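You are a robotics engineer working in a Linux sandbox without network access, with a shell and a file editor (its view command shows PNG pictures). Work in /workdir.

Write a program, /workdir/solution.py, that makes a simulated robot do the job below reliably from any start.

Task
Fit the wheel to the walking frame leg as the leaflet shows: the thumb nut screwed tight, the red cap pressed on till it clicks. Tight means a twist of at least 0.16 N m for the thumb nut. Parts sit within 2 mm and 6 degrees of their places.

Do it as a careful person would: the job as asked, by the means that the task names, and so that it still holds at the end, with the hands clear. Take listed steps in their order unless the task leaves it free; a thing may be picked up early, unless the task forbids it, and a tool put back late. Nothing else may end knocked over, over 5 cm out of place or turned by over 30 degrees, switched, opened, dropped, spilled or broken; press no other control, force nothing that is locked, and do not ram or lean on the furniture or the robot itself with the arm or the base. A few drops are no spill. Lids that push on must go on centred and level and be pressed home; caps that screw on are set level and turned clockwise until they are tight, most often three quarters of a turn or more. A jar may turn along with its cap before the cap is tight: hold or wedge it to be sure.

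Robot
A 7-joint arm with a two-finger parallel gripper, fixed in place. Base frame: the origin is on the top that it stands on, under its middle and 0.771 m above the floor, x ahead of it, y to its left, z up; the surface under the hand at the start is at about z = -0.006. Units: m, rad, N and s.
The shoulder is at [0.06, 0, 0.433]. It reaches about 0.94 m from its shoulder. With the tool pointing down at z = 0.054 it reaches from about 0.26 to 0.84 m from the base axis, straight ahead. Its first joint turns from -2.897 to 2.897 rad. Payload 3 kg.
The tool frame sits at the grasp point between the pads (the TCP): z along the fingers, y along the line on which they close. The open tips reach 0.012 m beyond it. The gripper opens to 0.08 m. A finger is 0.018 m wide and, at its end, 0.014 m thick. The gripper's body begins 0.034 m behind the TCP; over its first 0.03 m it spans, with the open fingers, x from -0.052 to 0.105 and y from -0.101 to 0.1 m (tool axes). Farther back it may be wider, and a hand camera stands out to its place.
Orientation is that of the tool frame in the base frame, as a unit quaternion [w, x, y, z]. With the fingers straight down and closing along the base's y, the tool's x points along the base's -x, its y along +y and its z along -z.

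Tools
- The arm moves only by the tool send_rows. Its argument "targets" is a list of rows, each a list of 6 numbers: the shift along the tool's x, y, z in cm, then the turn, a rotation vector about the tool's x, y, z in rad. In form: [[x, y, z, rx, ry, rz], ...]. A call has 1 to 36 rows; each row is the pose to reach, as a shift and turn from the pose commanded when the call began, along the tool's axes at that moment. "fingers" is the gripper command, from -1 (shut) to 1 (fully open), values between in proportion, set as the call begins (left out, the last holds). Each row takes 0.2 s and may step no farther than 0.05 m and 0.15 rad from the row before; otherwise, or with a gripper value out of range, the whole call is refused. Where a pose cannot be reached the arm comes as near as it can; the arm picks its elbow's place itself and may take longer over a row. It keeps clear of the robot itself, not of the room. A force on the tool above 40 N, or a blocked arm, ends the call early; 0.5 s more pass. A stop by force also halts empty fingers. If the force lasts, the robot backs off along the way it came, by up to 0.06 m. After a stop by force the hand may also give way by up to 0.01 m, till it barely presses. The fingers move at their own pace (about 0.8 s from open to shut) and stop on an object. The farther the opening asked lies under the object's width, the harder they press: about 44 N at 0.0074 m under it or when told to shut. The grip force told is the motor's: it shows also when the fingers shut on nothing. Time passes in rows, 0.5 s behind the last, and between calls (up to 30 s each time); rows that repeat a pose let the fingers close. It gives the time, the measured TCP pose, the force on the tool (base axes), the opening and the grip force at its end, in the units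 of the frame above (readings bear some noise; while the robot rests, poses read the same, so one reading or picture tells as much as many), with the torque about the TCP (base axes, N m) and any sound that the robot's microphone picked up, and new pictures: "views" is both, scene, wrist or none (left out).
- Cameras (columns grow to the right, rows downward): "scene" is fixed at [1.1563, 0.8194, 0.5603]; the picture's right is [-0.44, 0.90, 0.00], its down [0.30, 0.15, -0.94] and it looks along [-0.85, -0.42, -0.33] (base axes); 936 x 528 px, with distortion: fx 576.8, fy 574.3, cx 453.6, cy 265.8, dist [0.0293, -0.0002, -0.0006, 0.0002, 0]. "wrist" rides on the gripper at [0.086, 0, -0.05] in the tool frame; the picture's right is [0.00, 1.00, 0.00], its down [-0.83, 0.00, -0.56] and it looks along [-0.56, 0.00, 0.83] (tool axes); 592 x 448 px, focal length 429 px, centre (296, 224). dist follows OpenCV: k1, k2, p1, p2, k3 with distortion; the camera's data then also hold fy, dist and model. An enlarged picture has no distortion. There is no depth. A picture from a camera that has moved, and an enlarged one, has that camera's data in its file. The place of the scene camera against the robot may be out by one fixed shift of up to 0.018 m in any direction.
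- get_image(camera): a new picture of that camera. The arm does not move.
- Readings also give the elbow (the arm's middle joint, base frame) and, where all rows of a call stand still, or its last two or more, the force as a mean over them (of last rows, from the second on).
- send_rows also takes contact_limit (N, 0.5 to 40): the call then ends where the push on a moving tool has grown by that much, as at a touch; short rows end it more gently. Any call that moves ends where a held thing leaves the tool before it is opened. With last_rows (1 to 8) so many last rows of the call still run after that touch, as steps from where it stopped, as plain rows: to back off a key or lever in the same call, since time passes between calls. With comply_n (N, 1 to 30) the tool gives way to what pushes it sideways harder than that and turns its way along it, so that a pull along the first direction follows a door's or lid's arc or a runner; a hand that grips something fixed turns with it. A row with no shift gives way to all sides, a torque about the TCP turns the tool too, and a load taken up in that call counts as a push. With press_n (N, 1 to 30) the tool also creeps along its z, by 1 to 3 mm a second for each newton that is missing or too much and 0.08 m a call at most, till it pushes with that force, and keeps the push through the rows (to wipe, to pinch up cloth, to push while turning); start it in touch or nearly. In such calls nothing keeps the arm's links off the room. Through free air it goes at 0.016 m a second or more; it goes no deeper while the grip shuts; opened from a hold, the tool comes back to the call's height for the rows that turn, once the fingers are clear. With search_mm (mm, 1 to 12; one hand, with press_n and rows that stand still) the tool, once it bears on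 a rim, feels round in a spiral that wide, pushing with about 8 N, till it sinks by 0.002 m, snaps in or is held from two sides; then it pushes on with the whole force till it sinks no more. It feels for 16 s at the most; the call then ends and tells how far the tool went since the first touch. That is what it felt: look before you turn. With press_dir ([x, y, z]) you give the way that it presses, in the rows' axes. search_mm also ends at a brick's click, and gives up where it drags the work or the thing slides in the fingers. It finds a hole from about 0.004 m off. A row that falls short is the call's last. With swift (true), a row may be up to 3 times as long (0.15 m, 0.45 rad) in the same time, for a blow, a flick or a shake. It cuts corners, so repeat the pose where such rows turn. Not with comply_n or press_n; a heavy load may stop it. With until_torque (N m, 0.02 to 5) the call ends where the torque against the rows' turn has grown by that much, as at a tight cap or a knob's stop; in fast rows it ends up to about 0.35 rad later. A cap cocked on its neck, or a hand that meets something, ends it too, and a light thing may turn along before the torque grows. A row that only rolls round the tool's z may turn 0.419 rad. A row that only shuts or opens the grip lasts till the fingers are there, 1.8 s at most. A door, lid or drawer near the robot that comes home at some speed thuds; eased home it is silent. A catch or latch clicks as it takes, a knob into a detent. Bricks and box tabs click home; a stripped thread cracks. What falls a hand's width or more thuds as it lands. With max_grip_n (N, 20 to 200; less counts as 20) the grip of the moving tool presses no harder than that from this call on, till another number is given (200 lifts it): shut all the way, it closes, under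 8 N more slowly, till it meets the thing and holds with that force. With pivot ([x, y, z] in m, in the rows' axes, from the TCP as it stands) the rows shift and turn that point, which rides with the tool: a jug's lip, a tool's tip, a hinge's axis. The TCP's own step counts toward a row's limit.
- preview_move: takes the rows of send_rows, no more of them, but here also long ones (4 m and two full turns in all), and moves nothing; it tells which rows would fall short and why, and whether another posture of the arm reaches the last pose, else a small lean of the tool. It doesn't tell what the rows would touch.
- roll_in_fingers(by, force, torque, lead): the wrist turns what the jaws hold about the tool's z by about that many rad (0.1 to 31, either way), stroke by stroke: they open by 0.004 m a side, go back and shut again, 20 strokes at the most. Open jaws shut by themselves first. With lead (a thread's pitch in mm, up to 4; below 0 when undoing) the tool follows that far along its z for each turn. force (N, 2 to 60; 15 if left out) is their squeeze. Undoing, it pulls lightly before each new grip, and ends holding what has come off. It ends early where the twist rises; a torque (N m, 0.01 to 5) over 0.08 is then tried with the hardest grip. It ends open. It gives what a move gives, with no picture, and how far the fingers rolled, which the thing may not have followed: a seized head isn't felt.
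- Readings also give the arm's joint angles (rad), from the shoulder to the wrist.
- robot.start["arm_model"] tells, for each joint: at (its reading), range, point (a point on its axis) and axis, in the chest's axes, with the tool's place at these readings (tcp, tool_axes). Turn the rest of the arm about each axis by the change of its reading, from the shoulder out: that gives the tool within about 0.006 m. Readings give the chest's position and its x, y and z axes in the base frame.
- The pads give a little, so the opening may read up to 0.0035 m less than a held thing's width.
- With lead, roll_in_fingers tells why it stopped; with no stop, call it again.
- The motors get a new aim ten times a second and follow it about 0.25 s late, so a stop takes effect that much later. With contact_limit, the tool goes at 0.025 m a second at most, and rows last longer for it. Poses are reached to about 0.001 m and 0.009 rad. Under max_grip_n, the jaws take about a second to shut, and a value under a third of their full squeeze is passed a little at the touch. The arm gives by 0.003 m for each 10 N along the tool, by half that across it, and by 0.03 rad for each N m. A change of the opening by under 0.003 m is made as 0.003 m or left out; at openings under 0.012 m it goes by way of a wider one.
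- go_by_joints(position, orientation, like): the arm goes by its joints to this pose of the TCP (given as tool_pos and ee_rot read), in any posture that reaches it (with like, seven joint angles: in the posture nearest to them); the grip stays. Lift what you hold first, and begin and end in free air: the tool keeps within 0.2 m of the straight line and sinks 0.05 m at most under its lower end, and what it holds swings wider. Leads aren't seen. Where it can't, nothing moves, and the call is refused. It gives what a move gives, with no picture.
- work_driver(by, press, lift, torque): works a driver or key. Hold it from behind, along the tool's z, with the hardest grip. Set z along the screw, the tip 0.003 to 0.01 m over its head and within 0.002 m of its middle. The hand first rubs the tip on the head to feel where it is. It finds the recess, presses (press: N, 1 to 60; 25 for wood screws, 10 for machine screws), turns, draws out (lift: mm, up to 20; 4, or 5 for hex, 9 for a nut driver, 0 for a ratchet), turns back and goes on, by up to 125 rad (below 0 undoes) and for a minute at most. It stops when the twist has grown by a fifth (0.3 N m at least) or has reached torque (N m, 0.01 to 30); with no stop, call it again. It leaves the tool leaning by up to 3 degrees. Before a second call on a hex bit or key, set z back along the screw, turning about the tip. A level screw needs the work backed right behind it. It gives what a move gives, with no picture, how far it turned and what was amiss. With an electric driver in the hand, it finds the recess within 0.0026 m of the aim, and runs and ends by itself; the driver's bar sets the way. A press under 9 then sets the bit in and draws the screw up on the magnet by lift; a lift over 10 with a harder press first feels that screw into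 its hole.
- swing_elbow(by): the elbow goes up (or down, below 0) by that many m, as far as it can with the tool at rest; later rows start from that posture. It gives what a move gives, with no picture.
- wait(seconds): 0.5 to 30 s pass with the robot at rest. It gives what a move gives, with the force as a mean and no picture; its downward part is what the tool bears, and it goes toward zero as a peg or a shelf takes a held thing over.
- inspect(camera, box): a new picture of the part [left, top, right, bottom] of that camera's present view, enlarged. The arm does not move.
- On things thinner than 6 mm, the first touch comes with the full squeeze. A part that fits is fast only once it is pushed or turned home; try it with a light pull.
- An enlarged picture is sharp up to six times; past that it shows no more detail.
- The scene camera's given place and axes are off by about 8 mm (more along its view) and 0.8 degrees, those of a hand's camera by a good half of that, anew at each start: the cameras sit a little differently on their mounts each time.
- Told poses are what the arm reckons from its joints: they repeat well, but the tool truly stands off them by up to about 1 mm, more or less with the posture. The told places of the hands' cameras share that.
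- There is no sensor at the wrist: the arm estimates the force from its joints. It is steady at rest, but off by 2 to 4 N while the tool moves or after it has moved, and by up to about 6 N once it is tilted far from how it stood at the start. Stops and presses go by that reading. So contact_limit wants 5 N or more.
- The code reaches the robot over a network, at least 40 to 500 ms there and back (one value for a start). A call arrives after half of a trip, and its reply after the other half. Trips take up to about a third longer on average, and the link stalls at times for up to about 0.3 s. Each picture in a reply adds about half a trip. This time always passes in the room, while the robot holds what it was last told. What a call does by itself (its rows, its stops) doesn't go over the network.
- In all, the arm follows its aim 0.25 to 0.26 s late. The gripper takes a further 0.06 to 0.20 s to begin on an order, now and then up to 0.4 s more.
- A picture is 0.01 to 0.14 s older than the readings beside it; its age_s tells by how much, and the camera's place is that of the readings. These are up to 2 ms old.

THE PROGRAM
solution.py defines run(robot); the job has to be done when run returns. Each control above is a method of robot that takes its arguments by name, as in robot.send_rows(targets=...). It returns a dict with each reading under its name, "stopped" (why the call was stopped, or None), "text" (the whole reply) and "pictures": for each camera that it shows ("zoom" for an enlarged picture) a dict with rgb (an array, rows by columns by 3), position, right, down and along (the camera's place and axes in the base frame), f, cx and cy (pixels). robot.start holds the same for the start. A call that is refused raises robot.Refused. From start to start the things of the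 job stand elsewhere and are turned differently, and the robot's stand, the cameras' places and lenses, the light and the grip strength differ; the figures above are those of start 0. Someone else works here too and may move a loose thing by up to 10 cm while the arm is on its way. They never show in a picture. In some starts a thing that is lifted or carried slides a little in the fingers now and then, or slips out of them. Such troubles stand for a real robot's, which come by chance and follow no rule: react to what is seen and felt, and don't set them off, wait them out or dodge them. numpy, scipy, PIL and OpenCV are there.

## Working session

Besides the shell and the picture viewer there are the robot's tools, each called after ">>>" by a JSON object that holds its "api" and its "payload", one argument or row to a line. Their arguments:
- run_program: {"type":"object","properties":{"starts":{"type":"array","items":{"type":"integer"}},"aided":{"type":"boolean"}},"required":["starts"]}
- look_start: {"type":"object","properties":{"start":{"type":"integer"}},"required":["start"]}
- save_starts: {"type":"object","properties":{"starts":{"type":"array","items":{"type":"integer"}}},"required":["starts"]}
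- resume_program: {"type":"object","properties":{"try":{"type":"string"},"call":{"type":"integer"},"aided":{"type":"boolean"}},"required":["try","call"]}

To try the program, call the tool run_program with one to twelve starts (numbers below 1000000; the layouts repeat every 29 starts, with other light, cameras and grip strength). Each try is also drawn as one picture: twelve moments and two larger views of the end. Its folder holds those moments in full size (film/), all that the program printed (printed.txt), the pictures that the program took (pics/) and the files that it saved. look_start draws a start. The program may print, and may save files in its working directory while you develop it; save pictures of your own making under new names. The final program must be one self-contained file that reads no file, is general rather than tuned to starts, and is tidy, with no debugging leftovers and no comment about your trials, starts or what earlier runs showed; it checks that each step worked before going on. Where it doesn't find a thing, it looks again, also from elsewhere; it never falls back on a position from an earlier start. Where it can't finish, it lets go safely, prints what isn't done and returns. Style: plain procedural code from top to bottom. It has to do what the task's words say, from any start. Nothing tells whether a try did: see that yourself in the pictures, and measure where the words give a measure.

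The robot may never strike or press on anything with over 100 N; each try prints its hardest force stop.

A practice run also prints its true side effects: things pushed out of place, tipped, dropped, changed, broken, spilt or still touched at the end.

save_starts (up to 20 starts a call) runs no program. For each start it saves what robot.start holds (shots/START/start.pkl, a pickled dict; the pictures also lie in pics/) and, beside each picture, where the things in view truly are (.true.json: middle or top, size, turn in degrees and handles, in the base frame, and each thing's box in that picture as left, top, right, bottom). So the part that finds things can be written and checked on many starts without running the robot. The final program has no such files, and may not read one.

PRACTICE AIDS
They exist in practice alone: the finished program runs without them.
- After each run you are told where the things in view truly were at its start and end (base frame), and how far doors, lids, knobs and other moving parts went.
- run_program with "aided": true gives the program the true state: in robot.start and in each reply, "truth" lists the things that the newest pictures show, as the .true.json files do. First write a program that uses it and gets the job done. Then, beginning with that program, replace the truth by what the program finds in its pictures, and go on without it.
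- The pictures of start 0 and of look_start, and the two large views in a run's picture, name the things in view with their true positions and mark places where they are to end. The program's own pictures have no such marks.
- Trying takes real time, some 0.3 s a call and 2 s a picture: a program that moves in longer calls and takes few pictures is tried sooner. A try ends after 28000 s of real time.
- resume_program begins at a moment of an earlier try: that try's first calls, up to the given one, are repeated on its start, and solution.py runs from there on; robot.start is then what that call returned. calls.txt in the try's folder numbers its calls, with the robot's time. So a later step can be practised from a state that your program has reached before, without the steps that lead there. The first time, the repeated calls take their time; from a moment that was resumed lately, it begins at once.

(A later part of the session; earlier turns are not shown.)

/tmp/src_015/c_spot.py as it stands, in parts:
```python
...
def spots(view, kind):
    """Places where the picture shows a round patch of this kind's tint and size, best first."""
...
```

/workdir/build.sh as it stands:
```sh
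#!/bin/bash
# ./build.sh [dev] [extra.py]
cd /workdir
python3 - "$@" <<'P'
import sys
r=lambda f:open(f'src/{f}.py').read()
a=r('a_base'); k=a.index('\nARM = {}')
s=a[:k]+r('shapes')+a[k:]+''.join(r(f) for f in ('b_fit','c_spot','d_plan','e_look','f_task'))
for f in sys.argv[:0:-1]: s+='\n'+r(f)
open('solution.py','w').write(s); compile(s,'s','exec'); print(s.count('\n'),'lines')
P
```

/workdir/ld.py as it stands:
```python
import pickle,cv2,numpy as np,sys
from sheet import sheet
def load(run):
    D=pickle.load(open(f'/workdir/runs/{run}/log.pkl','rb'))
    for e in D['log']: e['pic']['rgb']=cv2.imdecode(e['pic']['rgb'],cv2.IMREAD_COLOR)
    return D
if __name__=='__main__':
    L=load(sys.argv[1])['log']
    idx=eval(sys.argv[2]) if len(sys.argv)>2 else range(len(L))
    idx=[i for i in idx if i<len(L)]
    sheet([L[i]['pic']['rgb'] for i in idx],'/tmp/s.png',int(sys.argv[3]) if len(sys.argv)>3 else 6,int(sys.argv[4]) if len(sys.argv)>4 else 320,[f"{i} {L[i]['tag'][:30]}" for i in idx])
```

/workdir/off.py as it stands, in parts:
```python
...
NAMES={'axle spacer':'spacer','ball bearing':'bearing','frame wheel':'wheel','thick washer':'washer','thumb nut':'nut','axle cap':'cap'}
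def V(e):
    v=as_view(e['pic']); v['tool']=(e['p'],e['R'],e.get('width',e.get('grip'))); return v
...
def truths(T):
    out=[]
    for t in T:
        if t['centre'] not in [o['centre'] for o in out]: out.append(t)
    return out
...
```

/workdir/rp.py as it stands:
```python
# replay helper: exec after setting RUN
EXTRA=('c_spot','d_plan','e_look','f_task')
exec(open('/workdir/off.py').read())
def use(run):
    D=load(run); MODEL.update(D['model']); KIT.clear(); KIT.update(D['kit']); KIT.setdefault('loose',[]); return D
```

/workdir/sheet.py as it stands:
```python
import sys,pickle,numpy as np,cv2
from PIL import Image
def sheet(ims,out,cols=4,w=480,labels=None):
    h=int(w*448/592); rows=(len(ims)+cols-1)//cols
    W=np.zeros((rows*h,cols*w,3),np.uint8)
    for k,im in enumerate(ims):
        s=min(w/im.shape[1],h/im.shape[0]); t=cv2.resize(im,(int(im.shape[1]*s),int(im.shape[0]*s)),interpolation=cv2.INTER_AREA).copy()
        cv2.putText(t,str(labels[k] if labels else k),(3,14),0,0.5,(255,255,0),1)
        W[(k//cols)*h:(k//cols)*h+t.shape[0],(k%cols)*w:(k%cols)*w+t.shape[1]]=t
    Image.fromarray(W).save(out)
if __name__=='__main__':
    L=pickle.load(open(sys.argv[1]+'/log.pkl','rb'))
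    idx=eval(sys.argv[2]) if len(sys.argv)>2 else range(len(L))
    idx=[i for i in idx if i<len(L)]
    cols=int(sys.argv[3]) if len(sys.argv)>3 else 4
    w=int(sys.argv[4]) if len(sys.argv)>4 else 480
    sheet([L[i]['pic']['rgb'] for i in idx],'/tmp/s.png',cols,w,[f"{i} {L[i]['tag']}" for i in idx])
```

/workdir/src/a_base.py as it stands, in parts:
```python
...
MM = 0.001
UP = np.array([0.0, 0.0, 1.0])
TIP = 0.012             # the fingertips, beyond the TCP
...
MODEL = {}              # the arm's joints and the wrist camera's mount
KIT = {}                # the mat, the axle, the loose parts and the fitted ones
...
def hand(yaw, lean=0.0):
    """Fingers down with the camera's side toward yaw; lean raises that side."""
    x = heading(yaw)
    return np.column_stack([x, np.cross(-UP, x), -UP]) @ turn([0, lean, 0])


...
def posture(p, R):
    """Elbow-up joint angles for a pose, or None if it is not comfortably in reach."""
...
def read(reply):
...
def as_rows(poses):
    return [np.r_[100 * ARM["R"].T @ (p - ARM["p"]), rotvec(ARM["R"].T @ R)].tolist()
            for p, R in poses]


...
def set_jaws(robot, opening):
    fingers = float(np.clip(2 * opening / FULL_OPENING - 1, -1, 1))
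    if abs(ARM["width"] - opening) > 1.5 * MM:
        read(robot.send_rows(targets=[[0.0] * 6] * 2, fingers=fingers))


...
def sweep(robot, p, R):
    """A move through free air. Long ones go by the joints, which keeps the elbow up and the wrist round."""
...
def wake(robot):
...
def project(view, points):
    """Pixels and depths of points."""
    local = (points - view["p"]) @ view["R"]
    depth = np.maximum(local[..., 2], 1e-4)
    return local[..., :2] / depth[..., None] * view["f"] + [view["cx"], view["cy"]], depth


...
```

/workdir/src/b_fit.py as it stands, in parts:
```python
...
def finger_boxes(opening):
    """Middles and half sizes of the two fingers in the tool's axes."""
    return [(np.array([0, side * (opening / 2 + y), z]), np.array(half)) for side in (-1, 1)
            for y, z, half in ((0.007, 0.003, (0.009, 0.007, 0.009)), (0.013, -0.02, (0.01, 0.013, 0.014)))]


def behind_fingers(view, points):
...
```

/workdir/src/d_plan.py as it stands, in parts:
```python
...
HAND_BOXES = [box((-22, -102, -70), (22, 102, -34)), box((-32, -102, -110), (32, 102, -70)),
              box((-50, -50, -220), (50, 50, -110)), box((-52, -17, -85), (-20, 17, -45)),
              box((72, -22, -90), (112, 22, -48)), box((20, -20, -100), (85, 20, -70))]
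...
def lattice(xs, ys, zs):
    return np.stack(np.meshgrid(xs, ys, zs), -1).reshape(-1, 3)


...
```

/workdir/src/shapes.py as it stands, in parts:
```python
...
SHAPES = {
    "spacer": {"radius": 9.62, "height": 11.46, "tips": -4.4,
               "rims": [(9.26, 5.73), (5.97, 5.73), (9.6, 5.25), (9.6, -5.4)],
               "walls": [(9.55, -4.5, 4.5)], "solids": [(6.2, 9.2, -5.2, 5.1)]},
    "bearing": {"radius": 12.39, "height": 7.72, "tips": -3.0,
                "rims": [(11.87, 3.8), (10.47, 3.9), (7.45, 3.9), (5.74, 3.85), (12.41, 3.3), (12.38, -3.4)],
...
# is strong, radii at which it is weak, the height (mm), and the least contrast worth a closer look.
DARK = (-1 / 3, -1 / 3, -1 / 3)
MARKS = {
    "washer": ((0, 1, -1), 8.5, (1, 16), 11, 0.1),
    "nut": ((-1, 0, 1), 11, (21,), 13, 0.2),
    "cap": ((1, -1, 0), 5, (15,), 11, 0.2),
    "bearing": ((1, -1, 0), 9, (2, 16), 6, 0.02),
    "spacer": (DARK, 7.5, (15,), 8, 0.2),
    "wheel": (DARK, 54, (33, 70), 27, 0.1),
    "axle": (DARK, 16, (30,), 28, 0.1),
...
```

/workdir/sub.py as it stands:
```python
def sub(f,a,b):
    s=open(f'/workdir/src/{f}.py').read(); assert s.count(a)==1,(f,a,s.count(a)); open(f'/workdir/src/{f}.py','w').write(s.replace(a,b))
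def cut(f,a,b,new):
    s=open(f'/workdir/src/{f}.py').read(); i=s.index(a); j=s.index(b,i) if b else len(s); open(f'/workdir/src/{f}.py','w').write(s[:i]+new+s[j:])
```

View /tmp/s.png

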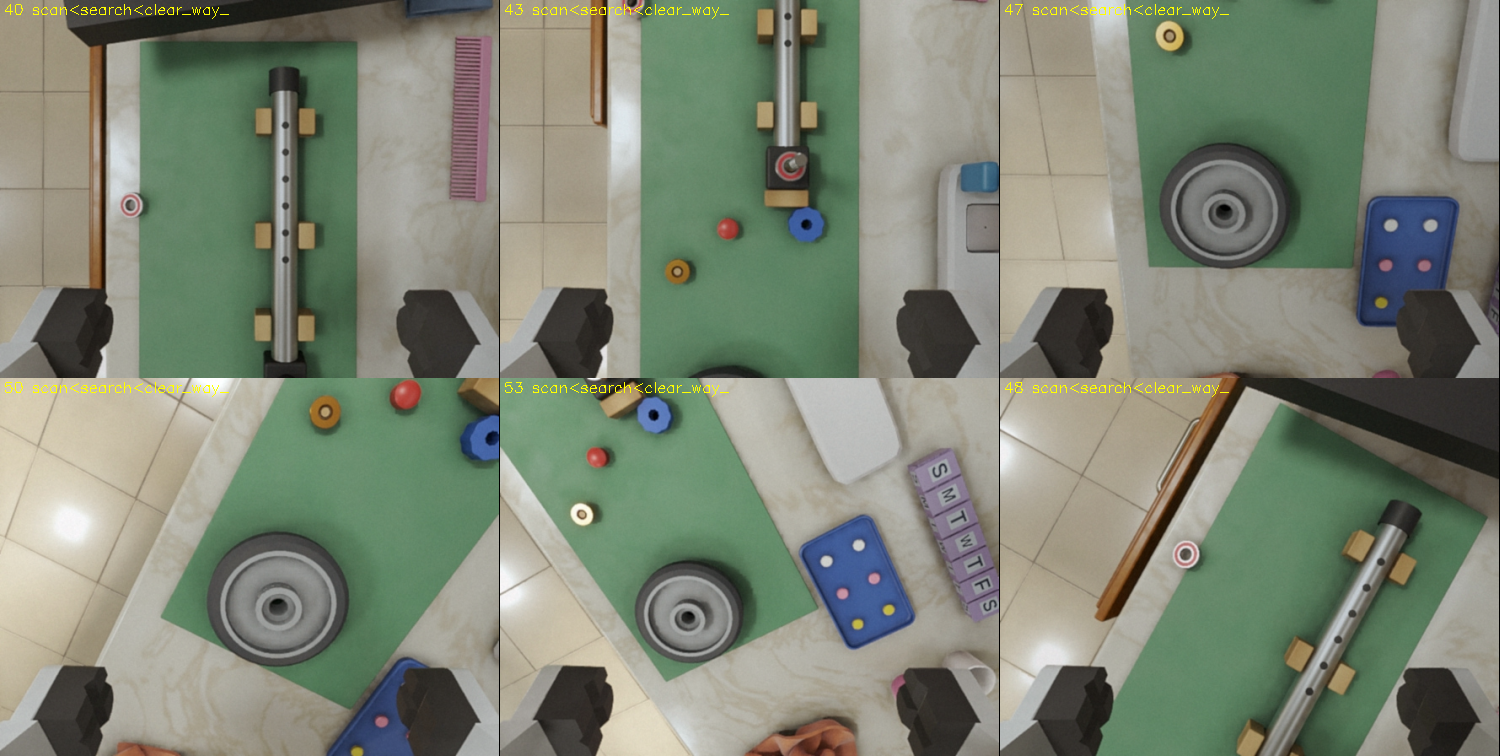

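```bash
cd /workdir && cat off.py && cat > t_tmp.py <<'P'
exec(open('rp.py').read())
D=use('016_start18'); L=D['log']
print(KIT['mat_z'],KIT['scale'])
for i,e in enumerate(L):
    if 'scan' in e['tag'] and e['pic']['f']<500:
        MODEL['fix']=e['fix']; v=V(e)
        m=MARKS['wheel']; MARKS['wheel']=m[:4]+(-1,)
        print(i,[(round(float(s),2),p.round(3).tolist()) for s,p in spots(v,'wheel')[:2]])
P
python3 t_tmp.py
```

```text
# offline harness
import sys,pickle
for f in ('a_base','shapes','b_fit')+tuple(globals().get('EXTRA',())): exec(compile(open(f'/workdir/src/{f}.py').read(),f,'exec'),globals())
ARM.update(p=np.zeros(3),R=np.eye(3),width=0.08)
from ld import load
from sheet import sheet
np.set_printoptions(precision=3,suppress=True,linewidth=200)
NAMES={'axle spacer':'spacer','ball bearing':'bearing','frame wheel':'wheel','thick washer':'washer','thumb nut':'nut','axle cap':'cap'}
def V(e):
    v=as_view(e['pic']); v['tool']=(e['p'],e['R'],e.get('width',e.get('grip'))); return v
def draw(view,*things):
    im=view['rgb'].copy()
    for t in things:
        _,px,n=outline(view,t)
        for p in px: cv2.circle(im,tuple((p*16).round().astype(int)),14,(255,255,0) if t['kind'] not in('washer',) else (255,0,255),-1,cv2.LINE_AA,4)
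    return im
def truths(T):
    out=[]
    for t in T:
        if t['centre'] not in [o['centre'] for o in out]: out.append(t)
    return out
def tilt(t): return np.degrees(angle_between(t['R'][:,2],UP))
def setfix(v):
    p,R=v['told']; MODEL['fix']=np.r_[R.T@(v['p']-p),rotvec(R.T@v['R'])]
-0.00547110621157243 1.0360078659611278
0 [(-0.0, [0.121, 0.714, 0.022]), (-0.0, [0.157, 0.714, 0.022])]
7 [(0.0, [0.178, 0.423, 0.022]), (-0.0, [0.102, 0.517, 0.022])]
9 [(0.07, [0.123, 0.756, 0.022]), (0.0, [0.19, 0.909, 0.022])]
10 [(-0.0, [-0.239, 0.497, 0.022]), (-0.0, [-0.198, 0.497, 0.022])]
11 [(0.0, [0.188, 0.492, 0.022]), (0.0, [0.193, 0.591, 0.022])]
12 [(0.08, [0.124, 0.756, 0.022]), (-0.0, [-0.155, 0.9, 0.022])]
40 [(-0.0, [0.193, 0.501, 0.022])]
43 [(-0.0, [0.157, 0.697, 0.022]), (-0.0, [0.197, 0.697, 0.022])]
47 [(0.06, [0.117, 0.761, 0.022]), (0.0, [0.05, 0.693, 0.022])]
48 [(-0.0, [0.334, 0.476, 0.022]), (-0.0, [0.374, 0.476, 0.022])]
49 [(-0.0, [0.37, 0.674, 0.022]), (-0.0, [0.41, 0.674, 0.022])]
50 [(0.1, [0.13, 0.763, 0.022]), (-0.0, [0.107, 0.884, 0.022])]
51 [(0.0, [0.084, 0.43, 0.022]), (-0.0, [-0.172, 0.52, 0.022])]
52 [(-0.0, [-0.255, 0.714, 0.022]), (-0.0, [-0.219, 0.714, 0.022])]
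53 [(0.06, [0.117, 0.769, 0.022]), (0.0, [0.031, 0.719, 0.022])]
```

```bash
cd /workdir && cat > t_spot2.py <<'P'
exec(open('rp.py').read())
import glob,os
kinds=sys.argv[2].split(',')
mixes=eval(sys.argv[3])
res={}
for r in sorted(glob.glob('runs/'+sys.argv[1])):
    D=use(os.path.basename(r)); L=D['log']
    for i,e in enumerate(L):
        if 'scan' in e['tag'] and e['pic']['f']<500 and e['truth']:
            MODEL['fix']=D['model']['fix']; v=V(e)
            for kind in kinds:
                if kind=='axle': T=[KIT['axle']['p']-UP*0.08] if not e['fix'].any() else []
                else: T=[np.array(t['centre']) for t in truths(e['truth']) if NAMES.get(t['name'])==kind and t['centre'][2]<KIT['mat_z']+0.025]
                def vis(p):
                    px,d=project(v,p); m=SHAPES[kind]['radius']*MM*v['f']/d+20
                    return np.all(px>m) and np.all(px<np.array([592,448])-m) and not behind_fingers(v,p+np.array([[0,0,0],[.015,0,0],[-.015,0,0],[0,.015,0],[0,-.015,0]])).any()
                T=[p for p in T if vis(p)]
                if not T: continue
                m=MARKS[kind]
                for j,mix in enumerate(mixes):
                    MARKS[kind]=(mix or m[0],)+m[1:4]+(-1,)
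                    S=spots(v,kind)
                    for p in T:
                        hit=[(k,s) for k,(s,q) in enumerate(S) if np.linalg.norm((q-p)[:2])<0.016]
                        res.setdefault((kind,j),[]).append((hit[0] if hit else (9,-1))+(r[5:],i))
                MARKS[kind]=m
for k,v in res.items():
    s=np.array([x[1] for x in v]); print(k,len(v),'scores',np.percentile(s,[0,5,25,50]).round(2),'ranks',np.bincount([x[0] for x in v]),[(x[2],x[3]) for x in sorted(v,key=lambda x:x[1])[:3]])
P
time python3 t_spot2.py '01[3-6]*' wheel,spacer,axle '[None,(0,-1,0)]'; python3 t_spot2.py '01[3-6]*' bearing,washer,nut,cap '[None]'
```

```text
('spacer', 0) 57 scores [0.43 0.49 0.57 0.72] ranks [55  2] [('015_start14', 29), ('015_start6', 0), ('014_start6', 0)]
('spacer', 1) 57 scores [0.52 0.54 0.65 0.77] ranks [47 10] [('015_start6', 0), ('014_start7', 0), ('014_start7', 21)]
('axle', 0) 37 scores [0.33 0.35 0.37 0.41] ranks [34  3] [('014_start9', 0), ('015_start14', 0), ('016_start17', 0)]
('axle', 1) 37 scores [0.41 0.43 0.49 0.52] ranks [36  1] [('015_start14', 0), ('015_start13', 0), ('016_start30', 0)]
('wheel', 0) 60 scores [0.05 0.07 0.19 0.29] ranks [60] [('016_start18', 12), ('016_start18', 47), ('016_start18', 53)]
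('wheel', 1) 60 scores [0.15 0.21 0.3  0.35] ranks [60] [('016_start18', 53), ('016_start18', 12), ('015_start15', 50)]
('bearing', 0) 129 scores [0.1  0.14 0.2  0.28] ranks [84 45] [('013_start3', 6), ('015_start2', 42), ('013_start3', 10)]
('washer', 0) 95 scores [0.04 0.15 0.47 0.61] ranks [95] [('016_start18', 53), ('015_start13', 8), ('016_start18', 47)]
('nut', 0) 78 scores [0.33 0.43 0.62 0.76] ranks [62  7  6  3] [('015_start13', 51), ('015_start13', 67), ('016_start19', 59)]
('cap', 0) 78 scores [0.88 0.91 1.08 1.17] ranks [78] [('014_start7', 8), ('015_start9', 0), ('014_start9', 0)]
real	0m15.398s
user	0m14.897s
sys	0m0.983s
```

```bash
cd /workdir && python3 - <<'P'
exec(open('/workdir/sub.py').read())
sub('shapes','DARK = (-1 / 3, -1 / 3, -1 / 3)','DARK = (0, -1, 0)')
sub('shapes','"wheel": (DARK, 54, (33, 70), 27, 0.1)','"wheel": (DARK, 54, (33, 70), 27, 0.04)')
sub('shapes','8.5, (1, 16), 11, 0.1)','8.5, (1, 16), 11, 0.05)')
P
grep -m1 -A0 "#222" runs/016_start12/out.txt | cut -c1-900; ls runs/016_start12 runs/016_start12/film; grep "reach_for = " runs/016_start12/out.txt | tail -10; sed -n 220,224p runs/016_start12/calls.txt | cut -c1-600
```

```text
  #222 send_r move<feel<pick<fit_part t=275.8 real=377 [0.1789, 0.2089, 0.0279] F [-0.7, 0.8, 2.9] Mz 0.17 q [0.61, 0.64, 0.27, 2.76, 0.2, 0.17, -2.9] w 0.0312 {'contact_limit': 7} out of reach, approached as far as the arm can: row 8 (row 8: the arm would meet the robot's body; short by 0.
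runs/016_start12:
calls.txt
film
film.png
log.pkl
out.txt
pics
printed.txt
solution.py

runs/016_start12/film:
00_0s.png
01_25s.png
02_41s.png
03_65s.png
04_90s.png
05_108s.png
06_138s.png
07_162s.png
08_211s.png
09_265s.png
10_314s.png
11_380s.png
<< reach_for = <bearing [ 0.1693  0.2047 -0.001 ]> <plan cost 3.56 p [0.1714 0.2055 0.0116] yaw 24 lean -26>
<< reach_for = <bearing [ 0.1698  0.2048 -0.0011]> <plan cost 15.20 p [0.1705 0.2048 0.0113] yaw -1 lean -26>
<< reach_for = <bearing [ 0.1699  0.2048 -0.001 ]> <plan cost 17.12 p [0.1706 0.2049 0.0115] yaw 1 lean -26>
<< reach_for = <bearing [ 0.1698  0.2046 -0.001 ]> <plan cost 19.10 p [0.1705 0.2047 0.0114] yaw 3 lean -26>
<< reach_for = <bearing [ 0.1698  0.2047 -0.001 ]> <plan cost 21.11 p [0.1705 0.2047 0.0113] yaw 3 lean -26>
<< reach_for = <bearing [ 0.17    0.2047 -0.001 ]> <plan cost 23.12 p [0.1707 0.2047 0.0114] yaw 3 lean -26>
<< reach_for = <bearing [ 0.1698  0.2046 -0.0009]> <plan cost 25.13 p [0.1705 0.2046 0.0115] yaw 0 lean -26>
<< reach_for = <bearing [ 0.1694  0.2046 -0.0011]> <plan cost 17.59 p [0.1714 0.2056 0.0112] yaw 25 lean -26>
<< reach_for = <bearing [ 0.1696  0.2048 -0.0009]> <plan cost 19.57 p [0.1717 0.2056 0.0117] yaw 22 lean -26>
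<< reach_for = <bearing [ 0.1701  0.2047 -0.0011]> <plan cost 31.16 p [0.1708 0.2047 0.0112] yaw 1 lean -26>
220 273.0 s send_rows
221 273.1 s inspect
222 275.8 s send_rows
223 276.6 s send_rows
224 277.4 s send_rows
```

View /workdir/runs/016_start12/film.png

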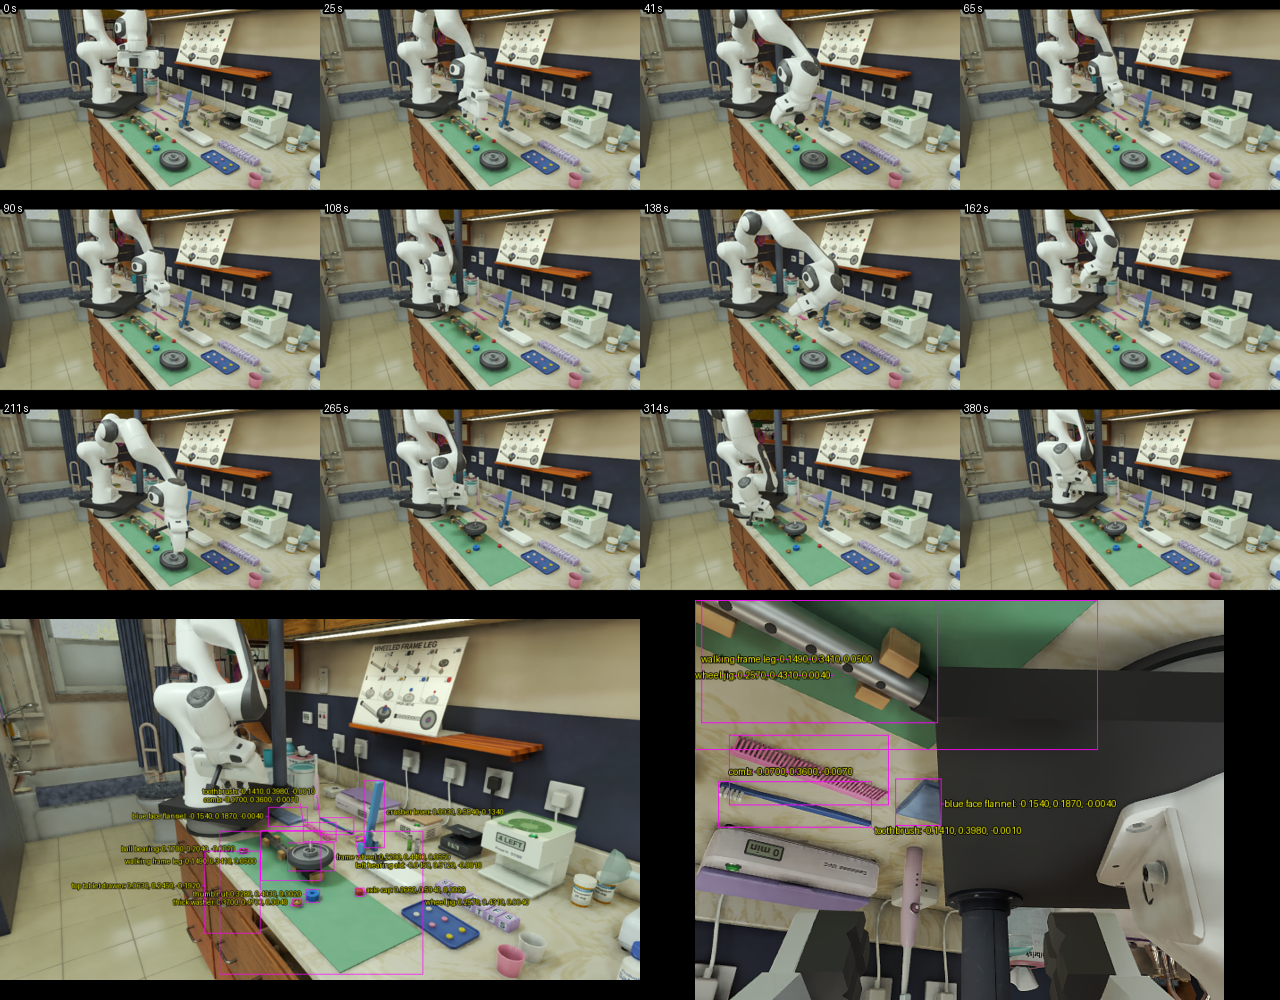

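```bash
cd /workdir && cat > src/x_prev.py <<'P'

def run(robot):
    import pickle
    wake(robot)
    KIT.update(scale=1.0, mat_z=-0.006, calibrated=False, held=None, loose=[], fitted=[])
    out = []; f = open('prev.txt', 'w')
    for yawd in (0, 25, 50, 75, 100, 130, 160, 180, 205, 230, 255, 280, -30):
        yaw = np.radians(yawd)
        top = np.array([0.30, 0.30, 0.2])
        q = posture(top, hand(yaw))
        if q is None: print(yawd, 'no posture', file=f); continue
        sweep(robot, top, hand(yaw))
        sign = -1 if np.cos(yaw - 0.6) > 0 else 1
        for lean in sign * np.array([0, 0.15, 0.3, 0.45, 0.6, 0.75, 0.9, 1.05]):
            R = hand(yaw, lean)
            p = np.array([0.170, 0.204, -0.003]) - R @ [0, 0, TIP] + UP * 0.009 * abs(np.sin(lean))
            poses = [(top, R)] + [(p - R[:, 2] * d, R) for d in (0.14, 0.1, 0.07, 0.045, 0.03, 0.02, 0.015, 0.01, 0.005, 0)]
            r = robot.preview_move(targets=as_rows(poses))
            out.append((yawd, lean, p, R, r['text']))
            print(yawd, round(lean, 2), posture(p, R) is not None, r['text'].replace('\n', ' / ')[:900], file=f, flush=True)
    pickle.dump(out, open('prev.pkl', 'wb'))
P
./build.sh x_prev
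```

```text
1381 lines
```

>>> {"api": "run_program", "payload": {
  "starts": [12],
  "aided": true
}}

```text
start 12: the program ran to its end; ended at 39 s after 108 calls; force stops 0; side effects: none; picture: runs/017_start12/film.png
truly, at the start (base frame, m): walking frame leg middle [0.15, 0.343, 0.05], turned 54.0 degrees; axle spacer middle [0.111, 0.475, -0.004], turned 53.0 degrees; ball bearing middle [0.237, 0.238, -0.002], turned -63.0 degrees; frame wheel middle [0.4, 0.602, 0.012], turned -114.0 degrees; ball bearing middle [0.17, 0.204, -0.002], turned 54.0 degrees; thick washer middle [0.37, 0.47, 0.004], turned 54.0 degrees; thumb nut middle [0.328, 0.493, 0.002], turned -49.0 degrees; axle cap middle [0.233, 0.554, 0.002], turned -113.0 degrees; crusher lever middle [0.093, 0.584, 0.134], turned to 80.0 degrees (shut 0.0, open 80.0); wheel jig middle [0.257, 0.431, 0.004], turned 54.0 degrees
truly, at the end (base frame, m): walking frame leg middle [0.15, 0.343, 0.05], turned 54.0 degrees; axle spacer middle [0.111, 0.475, -0.004], turned 53.0 degrees; ball bearing middle [0.237, 0.238, -0.002], turned -63.0 degrees; frame wheel middle [0.4, 0.602, 0.012], turned -114.0 degrees; ball bearing middle [0.17, 0.204, -0.002], turned 54.0 degrees; thick washer middle [0.37, 0.47, 0.004], turned 54.0 degrees; thumb nut middle [0.328, 0.493, 0.002], turned -49.0 degrees; axle cap middle [0.233, 0.554, 0.002], turned -113.0 degrees; wheel jig middle [0.257, 0.431, 0.004], turned 54.0 degrees; crusher lever middle [0.093, 0.584, 0.134], turned to 80.0 degrees (shut 0.0, open 80.0); rechargeable battery middle [0.349, 0.363, -0.211], turned -19.0 degrees; rechargeable battery middle [0.32, 0.385, -0.211], turned -60.0 degrees; tablet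 crusher middle [0.136, 0.643, 0.023], turned 144.0 degrees; rechargeable battery middle [0.376, 0.392, -0.211], turned 16.0 degrees; comb middle [-0.07, 0.36, -0.007], turned 52.0 degrees; rechargeable battery middle [0.397, 0.428, -0.211], turned 137.0 degrees
truly, parts that move: crusher lever turns from 0 (shut) to 80 (open) degrees: 80 at the start, 80 to 80 on the way, 80 at the end
```

```bash
cd /workdir && sed -n '1p;5p;8p' runs/017_start12/prev.txt; python3 - <<'P'
import pickle,re
for yaw,lean,p,R,t in pickle.load(open('/workdir/runs/017_start12/prev.pkl','rb')):
    m=re.findall(r'row (\d+): ([^;]*); short by ([\d.]+)',t)
    print(yaw,round(lean,2),(m[0][0],m[-1][1][-22:],m[-1][2]) if m else t[:60].replace('\n','/'),end=' | ' if abs(lean)<1 else '\n')
P
cut -d' ' -f1-3 runs/017_start12/prev.txt | paste -sd' '
```

```text
0 -0.0 False would fall short: row 5, 6, 7, 8, 9, 10, 11 (row 5: the arm would meet the robot's body; short by 0.006 m and 0.0 rad; no clear posture reaches the last pose from here; it does with the tool turned by [-0.524, 0.0, 0.0] rad about the base axes)
0 -0.6 True every row is in reach
0 -1.05 True every row is in reach
0 -0.0 ('5', " meet the robot's body", '0.006') | 0 -0.15 ('6', " meet the robot's body", '0.015') | 0 -0.3 ('6', " meet the robot's body", '0.005') | 0 -0.45 every row is in reach | 0 -0.6 every row is in reach | 0 -0.75 every row is in reach | 0 -0.9 every row is in reach | 0 -1.05 every row is in reach
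25 -0.0 ('3', " meet the robot's body", '0.032') | 25 -0.15 ('6', " meet the robot's body", '0.015') | 25 -0.3 ('6', " meet the robot's body", '0.008') | 25 -0.45 ('10', " meet the robot's body", '0.006') | 25 -0.6 every row is in reach | 25 -0.75 every row is in reach | 25 -0.9 every row is in reach | 25 -1.05 every row is in reach
50 -0.0 ('2', '(1 is at the shoulder)', '0.039') | 50 -0.15 ('6', " meet the robot's body", '0.015') | 50 -0.3 ('6', " meet the robot's body", '0.007') | 50 -0.45 ('9', " meet the robot's body", '0.004') | 50 -0.6 every row is in reach | 50 -0.75 every row is in reach | 50 -0.9 every row is in reach | 50 -1.05 every row is in reach
75 -0.0 ('2', '(1 is at the shoulder)', '0.071') | 75 -0.15 ('4', " meet the robot's body", '0.011') | 75 -0.3 ('7', " meet the robot's body", '0.006') | 75 -0.45 every row is in reach | 75 -0.6 every row is in reach | 75 -0.75 every row is in reach | 75 -0.9 every row is in reach | 75 -1.05 every row is in reach
130 0.0 ('3', " meet the robot's body", '0.007') | 130 0.15 ('3', " meet the robot's body", '0.009') | 130 0.3 ('3', " meet the robot's body", '0.009') | 130 0.45 ('4', " meet the robot's body", '0.021') | 130 0.6 ('4', " meet the robot's body", '0.01') | 130 0.75 ('4', " meet the robot's body", '0.009') | 130 0.9 ('5', " meet the robot's body", '0.019') | 130 1.05 ('5', " meet the robot's body", '0.005')
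160 0.0 ('3', " meet the robot's body", '0.007') | 160 0.15 ('5', " meet the robot's body", '0.015') | 160 0.3 ('6', " meet the robot's body", '0.016') | 160 0.45 ('10', " meet the robot's body", '0.006') | 160 0.6 every row is in reach | 160 0.75 every row is in reach | 160 0.9 every row is in reach | 160 1.05 every row is in reach
180 0.0 ('6', " meet the robot's body", '0.017') | 180 0.15 ('7', " meet the robot's body", '0.012') | 180 0.3 ('8', " meet the robot's body", '0.004') | 180 0.45 ('10', " meet the robot's body", '0.003') | 180 0.6 every row is in reach | 180 0.75 every row is in reach | 180 0.9 every row is in reach | 180 1.05 every row is in reach
205 0.0 ('5', " meet the robot's body", '0.014') | 205 0.15 ('7', " meet the robot's body", '0.012') | 205 0.3 ('8', " meet the robot's body", '0.004') | 205 0.45 ('11', " meet the robot's body", '0.008') | 205 0.6 every row is in reach | 205 0.75 every row is in reach | 205 0.9 every row is in reach | 205 1.05 every row is in reach
230 0.0 ('5', " meet the robot's body", '0.017') | 230 0.15 ('7', " meet the robot's body", '0.013') | 230 0.3 ('8', " meet the robot's body", '0.004') | 230 0.45 ('10', " meet the robot's body", '0.003') | 230 0.6 every row is in reach | 230 0.75 every row is in reach | 230 0.9 every row is in reach | 230 1.05 every row is in reach
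255 0.0 ('3', " meet the robot's body", '0.009') | 255 0.15 ('4', " meet the robot's body", '0.006') | 255 0.3 ('7', " meet the robot's body", '0.007') | 255 0.45 ('11', " meet the robot's body", '0.008') | 255 0.6 every row is in reach | 255 0.75 every row is in reach | 255 0.9 every row is in reach | 255 1.05 every row is in reach
280 0.0 ('3', " meet the robot's body", '0.009') | 280 0.15 ('3', " meet the robot's body", '0.009') | 280 0.3 ('3', " meet the robot's body", '0.005') | 280 0.45 ('5', " meet the robot's body", '0.009') | 280 0.6 ('7', " meet the robot's body", '0.006') | 280 0.75 every row is in reach | 280 0.9 every row is in reach | 280 1.05 every row is in reach
-30 -0.0 ('3', " meet the robot's body", '0.009') | -30 -0.15 ('3', " meet the robot's body", '0.005') | -30 -0.3 ('5', " meet the robot's body", '0.017') | -30 -0.45 ('5', " meet the robot's body", '0.007') | -30 -0.6 ('7', " meet the robot's body", '0.006') | -30 -0.75 every row is in reach | -30 -0.9 every row is in reach | -30 -1.05 every row is in reach
0 -0.0 False 0 -0.15 True 0 -0.3 True 0 -0.45 True 0 -0.6 True 0 -0.75 True 0 -0.9 True 0 -1.05 True 25 -0.0 False 25 -0.15 True 25 -0.3 True 25 -0.45 True 25 -0.6 True 25 -0.75 True 25 -0.9 True 25 -1.05 True 50 -0.0 False 50 -0.15 True 50 -0.3 True 50 -0.45 True 50 -0.6 True 50 -0.75 True 50 -0.9 True 50 -1.05 True 75 -0.0 False 75 -0.15 True 75 -0.3 True 75 -0.45 True 75 -0.6 True 75 -0.75 True 75 -0.9 True 75 -1.05 True 100 no posture 130 0.0 False 130 0.15 False 130 0.3 False 130 0.45 False 130 0.6 True 130 0.75 True 130 0.9 True 130 1.05 True 160 0.0 False 160 0.15 True 160 0.3 True 160 0.45 True 160 0.6 True 160 0.75 True 160 0.9 True 160 1.05 True 180 0.0 False 180 0.15 True 180 0.3 True 180 0.45 True 180 0.6 True 180 0.75 True 180 0.9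 True 180 1.05 True 205 0.0 False 205 0.15 True 205 0.3 True 205 0.45 True 205 0.6 True 205 0.75 True 205 0.9 True 205 1.05 True 230 0.0 False 230 0.15 True 230 0.3 True 230 0.45 True 230 0.6 True 230 0.75 True 230 0.9 True 230 1.05 True 255 0.0 False 255 0.15 True 255 0.3 True 255 0.45 True 255 0.6 True 255 0.75 True 255 0.9 True 255 1.05 True 280 0.0 False 280 0.15 True 280 0.3 True 280 0.45 True 280 0.6 True 280 0.75 True 280 0.9 True 280 1.05 True -30 -0.0 False -30 -0.15 False -30 -0.3 True -30 -0.45 True -30 -0.6 True -30 -0.75 True -30 -0.9 True -30 -1.05 True
```

```bash
cd /workdir && cat > t_tmp.py <<'P'
exec(open('rp.py').read())
import re
D=use('016_start12')
plate = np.vstack([lattice([0.15], np.linspace(-0.13, 0.22, 71), [0.06,0.08, 0.1]), lattice(np.linspace(-0.1, 0.15, 51), [-0.13, 0.22], [0.06,0.08, 0.1])])
ds=(0.14, 0.1, 0.07, 0.045, 0.03, 0.02, 0.015, 0.01, 0.005, 0)
for yaw,lean,p,R,t in pickle.load(open('/workdir/runs/017_start12/prev.pkl','rb')):
    m=re.findall(r'row (\d+): ([^;]*); short by ([\d.]+)',t)
    if m and 'body' not in m[0][1]: continue
    if not m and abs(lean)>0.7: continue
    d=ds[int(m[0][0])-2]+float(m[0][2]) if m else 0
    q=p-R[:,2]*d
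    local=(plate-q)@R
    gaps=[np.linalg.norm(np.maximum(np.abs(local-mi)-h,0),axis=1).min() for mi,h in finger_boxes(0.08)+HAND_BOXES]
    print(yaw,round(lean,2),'HIT' if m else 'ok ',round(d,3),np.round(np.array(gaps)*1000).astype(int)[[1,3,4,5,6,7,8,9]])
P
python3 t_tmp.py
```

```text
0 -0.0 HIT 0.051 [26 10  0 30 70  5 92 50]
0 -0.15 HIT 0.045 [ 31  20  13  30  69   4 107  62]
0 -0.3 HIT 0.035 [ 36  27  23  32  67   2 117  74]
0 -0.45 ok  0 [ 41  34  22  28  43   0 117  74]
0 -0.6 ok  0 [ 46  39  29  41  57   9 123  83]
25 -0.0 HIT 0.132 [ 50  55  75 111 151  86 122 115]
25 -0.15 HIT 0.045 [20 37  4 28 68  4 99 54]
25 -0.3 HIT 0.038 [ 25  43  16  29  67   3 109  67]
25 -0.45 HIT 0.011 [ 31  48  16  23  49   3 110  70]
25 -0.6 ok  0 [ 36  53  21  32  50   3 116  74]
50 -0.15 HIT 0.045 [10 50  0 27 67  3 88 45]
50 -0.3 HIT 0.037 [16 55  7 23 63  2 99 56]
50 -0.45 HIT 0.014 [ 22  59   8  14  47   2 101  61]
50 -0.6 ok  0 [ 27  63  11  22  42   2 106  64]
75 -0.15 HIT 0.081 [  0  60  25  61 101  38  86  66]
75 -0.3 HIT 0.026 [ 3 61  0  9 49  0 84 41]
75 -0.45 ok  0 [14 63  0  2 28  0 88 44]
75 -0.6 ok  0 [18 65  2 12 35  1 96 53]
130 0.0 HIT 0.107 [ 22  52  50  86 126  64  69  86]
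130 0.15 HIT 0.109 [ 22  62  48  82 124  69  76  91]
130 0.3 HIT 0.109 [ 18  73  41  73 120  73  82  93]
130 0.45 HIT 0.091 [ 0 75 15 44 99 65 68 77]
130 0.6 HIT 0.08 [ 4 81  0 25 87 67 60 71]
130 0.75 HIT 0.079 [ 7 88  0 22 86 77 62 74]
130 0.9 HIT 0.064 [ 8 88  0 11 76 76 53 67]
130 1.05 HIT 0.05 [12 86  0  6 70 76 47 63]
160 0.0 HIT 0.107 [ 22  41  50  86 126  69  64  86]
160 0.15 HIT 0.06 [ 1 41  3 39 82 50 28 44]
160 0.3 HIT 0.046 [ 7 46  0 27 73 61 22 36]
160 0.45 HIT 0.011 [13 49  0  0 45 59  0 10]
160 0.6 ok  0 [20 53  0  9 42 64  0  9]
180 0.0 HIT 0.047 [10 26  0 26 66 40  4 26]
180 0.15 HIT 0.032 [19 31 10 17 56 53  0 16]
180 0.3 HIT 0.019 [27 36 20 20 51 62  0 11]
180 0.45 HIT 0.008 [34 41 24 31 51 67  0  9]
180 0.6 ok  0 [39 46 29 41 57 72  0 12]
205 0.0 HIT 0.059 [28 16  2 38 78 34 31 38]
205 0.15 HIT 0.032 [36 20  1 15 55 45 20 15]
205 0.3 HIT 0.019 [43 25 13 12 48 54 10  9]
205 0.45 HIT 0.008 [48 31 15 22 46 59  0  6]
205 0.6 ok  0 [53 36 21 32 50 64  0  8]
230 0.0 HIT 0.062 [44  3  5 41 81 27 21 41]
230 0.15 HIT 0.033 [50  9  0 15 55 35  1 15]
230 0.3 HIT 0.019 [55 16  2  5 45 44  0  7]
230 0.45 HIT 0.008 [59 22  4 12 41 49  0  4]
230 0.6 ok  0 [63 27 11 22 42 55  0  4]
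255 0.0 HIT 0.109 [ 61  24  52  88 128  64  66  88]
255 0.15 HIT 0.076 [60  0 20 56 96 40 44 58]
255 0.3 HIT 0.027 [61  3  0 10 50 35  4 11]
255 0.45 HIT 0.008 [63 10  0  2 36 38  0  1]
255 0.6 ok  0 [65 18  2 12 35 45  0  1]
280 0.0 HIT 0.109 [ 62  27  52  88 128  63  67  88]
280 0.15 HIT 0.109 [ 62  22  49  85 127  65  76  90]
280 0.3 HIT 0.105 [ 61  19  45  81 124  68  79  86]
280 0.45 HIT 0.054 [57  0  0 32 76 47 35 38]
280 0.6 HIT 0.026 [57  0  0  8 53 44 14 16]
-30 -0.0 HIT 0.109 [ 46  24  52  88 128  63  97  92]
-30 -0.15 HIT 0.105 [ 54  20  45  81 125  63 105  95]
-30 -0.3 HIT 0.062 [ 53   0   2  37  85  27 100  71]
-30 -0.45 HIT 0.052 [ 60  10   0  28  80  25 108  77]
-30 -0.6 HIT 0.026 [ 58   9   0   7  61  15 106  77]
```

```bash
cd /workdir && cat > src/x_prev.py <<'P'

def run(robot):
    import pickle
    wake(robot)
    KIT.update(scale=1.0, mat_z=-0.006, calibrated=False, held=None, loose=[], fitted=[])
    out = []; rng = np.random.default_rng(0)
    set_jaws(robot, 0.033)
    for yawd in (0, 20, 45, 70, 135, 160, 180, 200, 225, 250, 270, -30):
        yaw = np.radians(yawd)
        top = np.array([0.30, 0.30, 0.2])
        if posture(top, hand(yaw)) is None: continue
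        sweep(robot, top, hand(yaw))
        sign = -1 if np.cos(yaw - 0.6) > 0 else 1
        for k in range(50):
            lean = rng.uniform(-0.5, 0) if sign < 0 else rng.uniform(0.1, 1.1)
            R = hand(yaw, lean)
            tip = [rng.uniform(0.12, 0.19), rng.uniform(0.15, 0.24), -0.003] if k % 3 else [rng.uniform(0.08, 0.16), rng.uniform(0.2, 0.26), -0.003]
            p = np.array(tip) - R @ [0, 0, TIP]
            ds = np.r_[0.14, 0.12, 0.11, 0.10, 0.09, np.arange(0.08, -0.011, -0.005)]
            r = robot.preview_move(targets=as_rows([(top, R)] + [(p - R[:, 2] * d, R) for d in ds]))
            out.append((yawd, lean, p, R, ds, r['text']))
    pickle.dump(out, open('prev.pkl', 'wb'))
P
./build.sh x_prev
```

```text
1382 lines
```

>>> {"api": "run_program", "payload": {
  "starts": [12,15],
  "aided": true
}}

```text
start 12: the program ran to its end; ended at 99 s after 613 calls; force stops 0; side effects: none; picture: runs/018_start12/film.png
truly, at the start (base frame, m): walking frame leg middle [0.15, 0.343, 0.05], turned 54.0 degrees; axle spacer middle [0.111, 0.475, -0.004], turned 53.0 degrees; ball bearing middle [0.237, 0.238, -0.002], turned -63.0 degrees; frame wheel middle [0.4, 0.602, 0.012], turned -114.0 degrees; ball bearing middle [0.17, 0.204, -0.002], turned 54.0 degrees; thick washer middle [0.37, 0.47, 0.004], turned 54.0 degrees; thumb nut middle [0.328, 0.493, 0.002], turned -49.0 degrees; axle cap middle [0.233, 0.554, 0.002], turned -113.0 degrees; crusher lever middle [0.093, 0.584, 0.134], turned to 80.0 degrees (shut 0.0, open 80.0); wheel jig middle [0.257, 0.431, 0.004], turned 54.0 degrees
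truly, at the end (base frame, m): walking frame leg middle [0.15, 0.343, 0.05], turned 54.0 degrees; axle spacer middle [0.111, 0.475, -0.004], turned 53.0 degrees; ball bearing middle [0.237, 0.238, -0.002], turned -63.0 degrees; frame wheel middle [0.4, 0.602, 0.012], turned -114.0 degrees; ball bearing middle [0.17, 0.204, -0.002], turned 54.0 degrees; thick washer middle [0.37, 0.47, 0.004], turned 54.0 degrees; thumb nut middle [0.328, 0.493, 0.002], turned -49.0 degrees; axle cap middle [0.233, 0.554, 0.002], turned -113.0 degrees; wheel jig middle [0.257, 0.431, 0.004], turned 54.0 degrees; crusher lever middle [0.093, 0.584, 0.134], turned to 80.0 degrees (shut 0.0, open 80.0); rechargeable battery middle [0.349, 0.363, -0.211], turned -19.0 degrees; rechargeable battery middle [0.32, 0.385, -0.211], turned -60.0 degrees; tablet crusher middle [0.136, 0.643, 0.023], turned 144.0 degrees; rechargeable battery middle [0.376, 0.392, -0.211], turned 16.0 degrees; comb middle [-0.07, 0.36, -0.007], turned 52.0 degrees; rechargeable battery middle [0.397, 0.428, -0.211], turned 137.0 degrees
truly, parts that move: crusher lever turns from 0 (shut) to 80 (open) degrees: 80 at the start, 80 to 80 on the way, 80 at the end

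start 15: the program ran to its end; ended at 63 s after 613 calls; force stops 0; side effects: none; picture: runs/018_start15/film.png
truly, at the start (base frame, m): walking frame leg middle [0.183, 0.309, 0.055], turned 45.0 degrees; axle spacer middle [0.144, 0.419, 0.001], turned -64.0 degrees; ball bearing middle [0.295, 0.193, -0.001], turned -33.0 degrees; frame wheel middle [0.49, 0.588, 0.017], turned 43.0 degrees; ball bearing middle [0.182, 0.167, 0.003], turned 45.0 degrees; thick washer middle [0.421, 0.402, 0.009], turned 45.0 degrees; thumb nut middle [0.354, 0.448, 0.007], turned -44.0 degrees; axle cap middle [0.459, 0.464, 0.006], turned -99.0 degrees; crusher lever middle [0.164, 0.556, 0.139], turned to 80.0 degrees (shut 0.0, open 80.0); left hearing aid middle [0.016, 0.506, 0.004], turned 45.0 degrees; hearing aid dish middle [0.032, 0.522, 0.002], turned 45.0 degrees; tablet crusher middle [0.215, 0.608, 0.028], turned 135.0 degrees; wheel jig middle [0.303, 0.381, 0.009], turned 45.0 degrees; rechargeable battery middle [0.045, 0.663, 0.02], turned 135.0 degrees; comb middle [-0.031, 0.359, -0.003], turned 43.0 degrees; rechargeable battery middle [0.066, 0.685, 0.02], turned 135.0 degrees
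truly, at the end (base frame, m): walking frame leg middle [0.183, 0.309, 0.055], turned 45.0 degrees; axle spacer middle [0.144, 0.419, 0.001], turned -64.0 degrees; ball bearing middle [0.295, 0.193, -0.001], turned -33.0 degrees; frame wheel middle [0.49, 0.588, 0.017], turned 43.0 degrees; ball bearing middle [0.182, 0.167, 0.003], turned 45.0 degrees; thick washer middle [0.421, 0.402, 0.009], turned 45.0 degrees; thumb nut middle [0.354, 0.448, 0.007], turned -44.0 degrees; axle cap middle [0.459, 0.464, 0.006], turned -99.0 degrees; wheel jig middle [0.303, 0.381, 0.009], turned 45.0 degrees; crusher lever middle [0.164, 0.556, 0.139], turned to 80.0 degrees (shut 0.0, open 80.0); tablet crusher middle [0.215, 0.608, 0.028], turned 135.0 degrees; comb middle [-0.031, 0.359, -0.003], turned 43.0 degrees; left hearing aid middle [0.016, 0.506, 0.004], turned 45.0 degrees; hearing aid dish middle [0.032, 0.522, 0.002], turned 45.0 degrees; rechargeable battery middle [0.366, 0.318, -0.206], turned -69.0 degrees; rechargeable battery middle [0.391, 0.291, -0.206], turned -28.0 degrees
truly, parts that move: crusher lever turns from 0 (shut) to 80 (open) degrees: 80 at the start, 80 to 80 on the way, 80 at the end
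```

```bash
cd /workdir && cat > t_plate.py <<'P'
exec(open('rp.py').read())
import re
S={}
for st in (12,15):
    S[st]=[]
    for yaw,lean,p,R,ds,t in pickle.load(open(f'/workdir/runs/018_start{st}/prev.pkl','rb')):
        m=re.findall(r'row (\d+): ([^;]*); short by ([\d.]+)',t)
        if m and ('body' not in m[0][1] or int(m[0][0])<3): S[st].append(None); continue
        d=ds[int(m[0][0])-2] if m else None
        S[st].append((yaw,lean,p,R,d,ds[int(m[0][0])-3] if m else ds[-1]))
same=[(a[4],b[4]) for a,b in zip(S[12],S[15]) if a and b]
print(len(same),sum(a==b for a,b in same))
plate = np.vstack([lattice([0.15], np.linspace(0, 0.22, 221), np.arange(0.06,0.1001,.001)), lattice(np.linspace(0, 0.15, 151), [0.22], np.arange(0.06,0.1001,.001))])
# carve: free points in tool frame
vol=np.zeros((200,110,170),bool)
for s in S[12]:
    if s is None: continue
    yaw,lean,p,R,d,free=s
    for k in np.arange(0,0.03,0.004):
        loc=(plate-(p-R[:,2]*(free+k)))@R*1000
        i=np.round(np.c_[loc[:,0]+70,np.abs(loc[:,1]),loc[:,2]+140]).astype(int)
        i=i[np.all((i>=0)&(i<vol.shape),1)]; vol[tuple(i.T)]=True
ims=[]
for y0,y1 in ((0,12),(18,30),(45,90)):
    im=np.repeat((vol[:,y0:y1].any(1).T*255).astype(np.uint8)[...,None],3,2); im=cv2.resize(im,None,fx=3,fy=3,interpolation=0)
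    for mi,h in finger_boxes(0.033)+HAND_BOXES:
        if abs(mi[1])-h[1]<y1*MM and abs(mi[1])+h[1]>y0*MM:
            a=((mi-h)*1000+[70,0,140])*3; b=((mi+h)*1000+[70,0,140])*3
            cv2.rectangle(im,(int(a[0]),int(a[2])),(int(b[0]),int(b[2])),(0,0,255),1)
    ims.append(im)
cv2.imwrite('/tmp/s.png',np.hstack(ims))
P
python3 t_plate.py
```

```text
517 408
```

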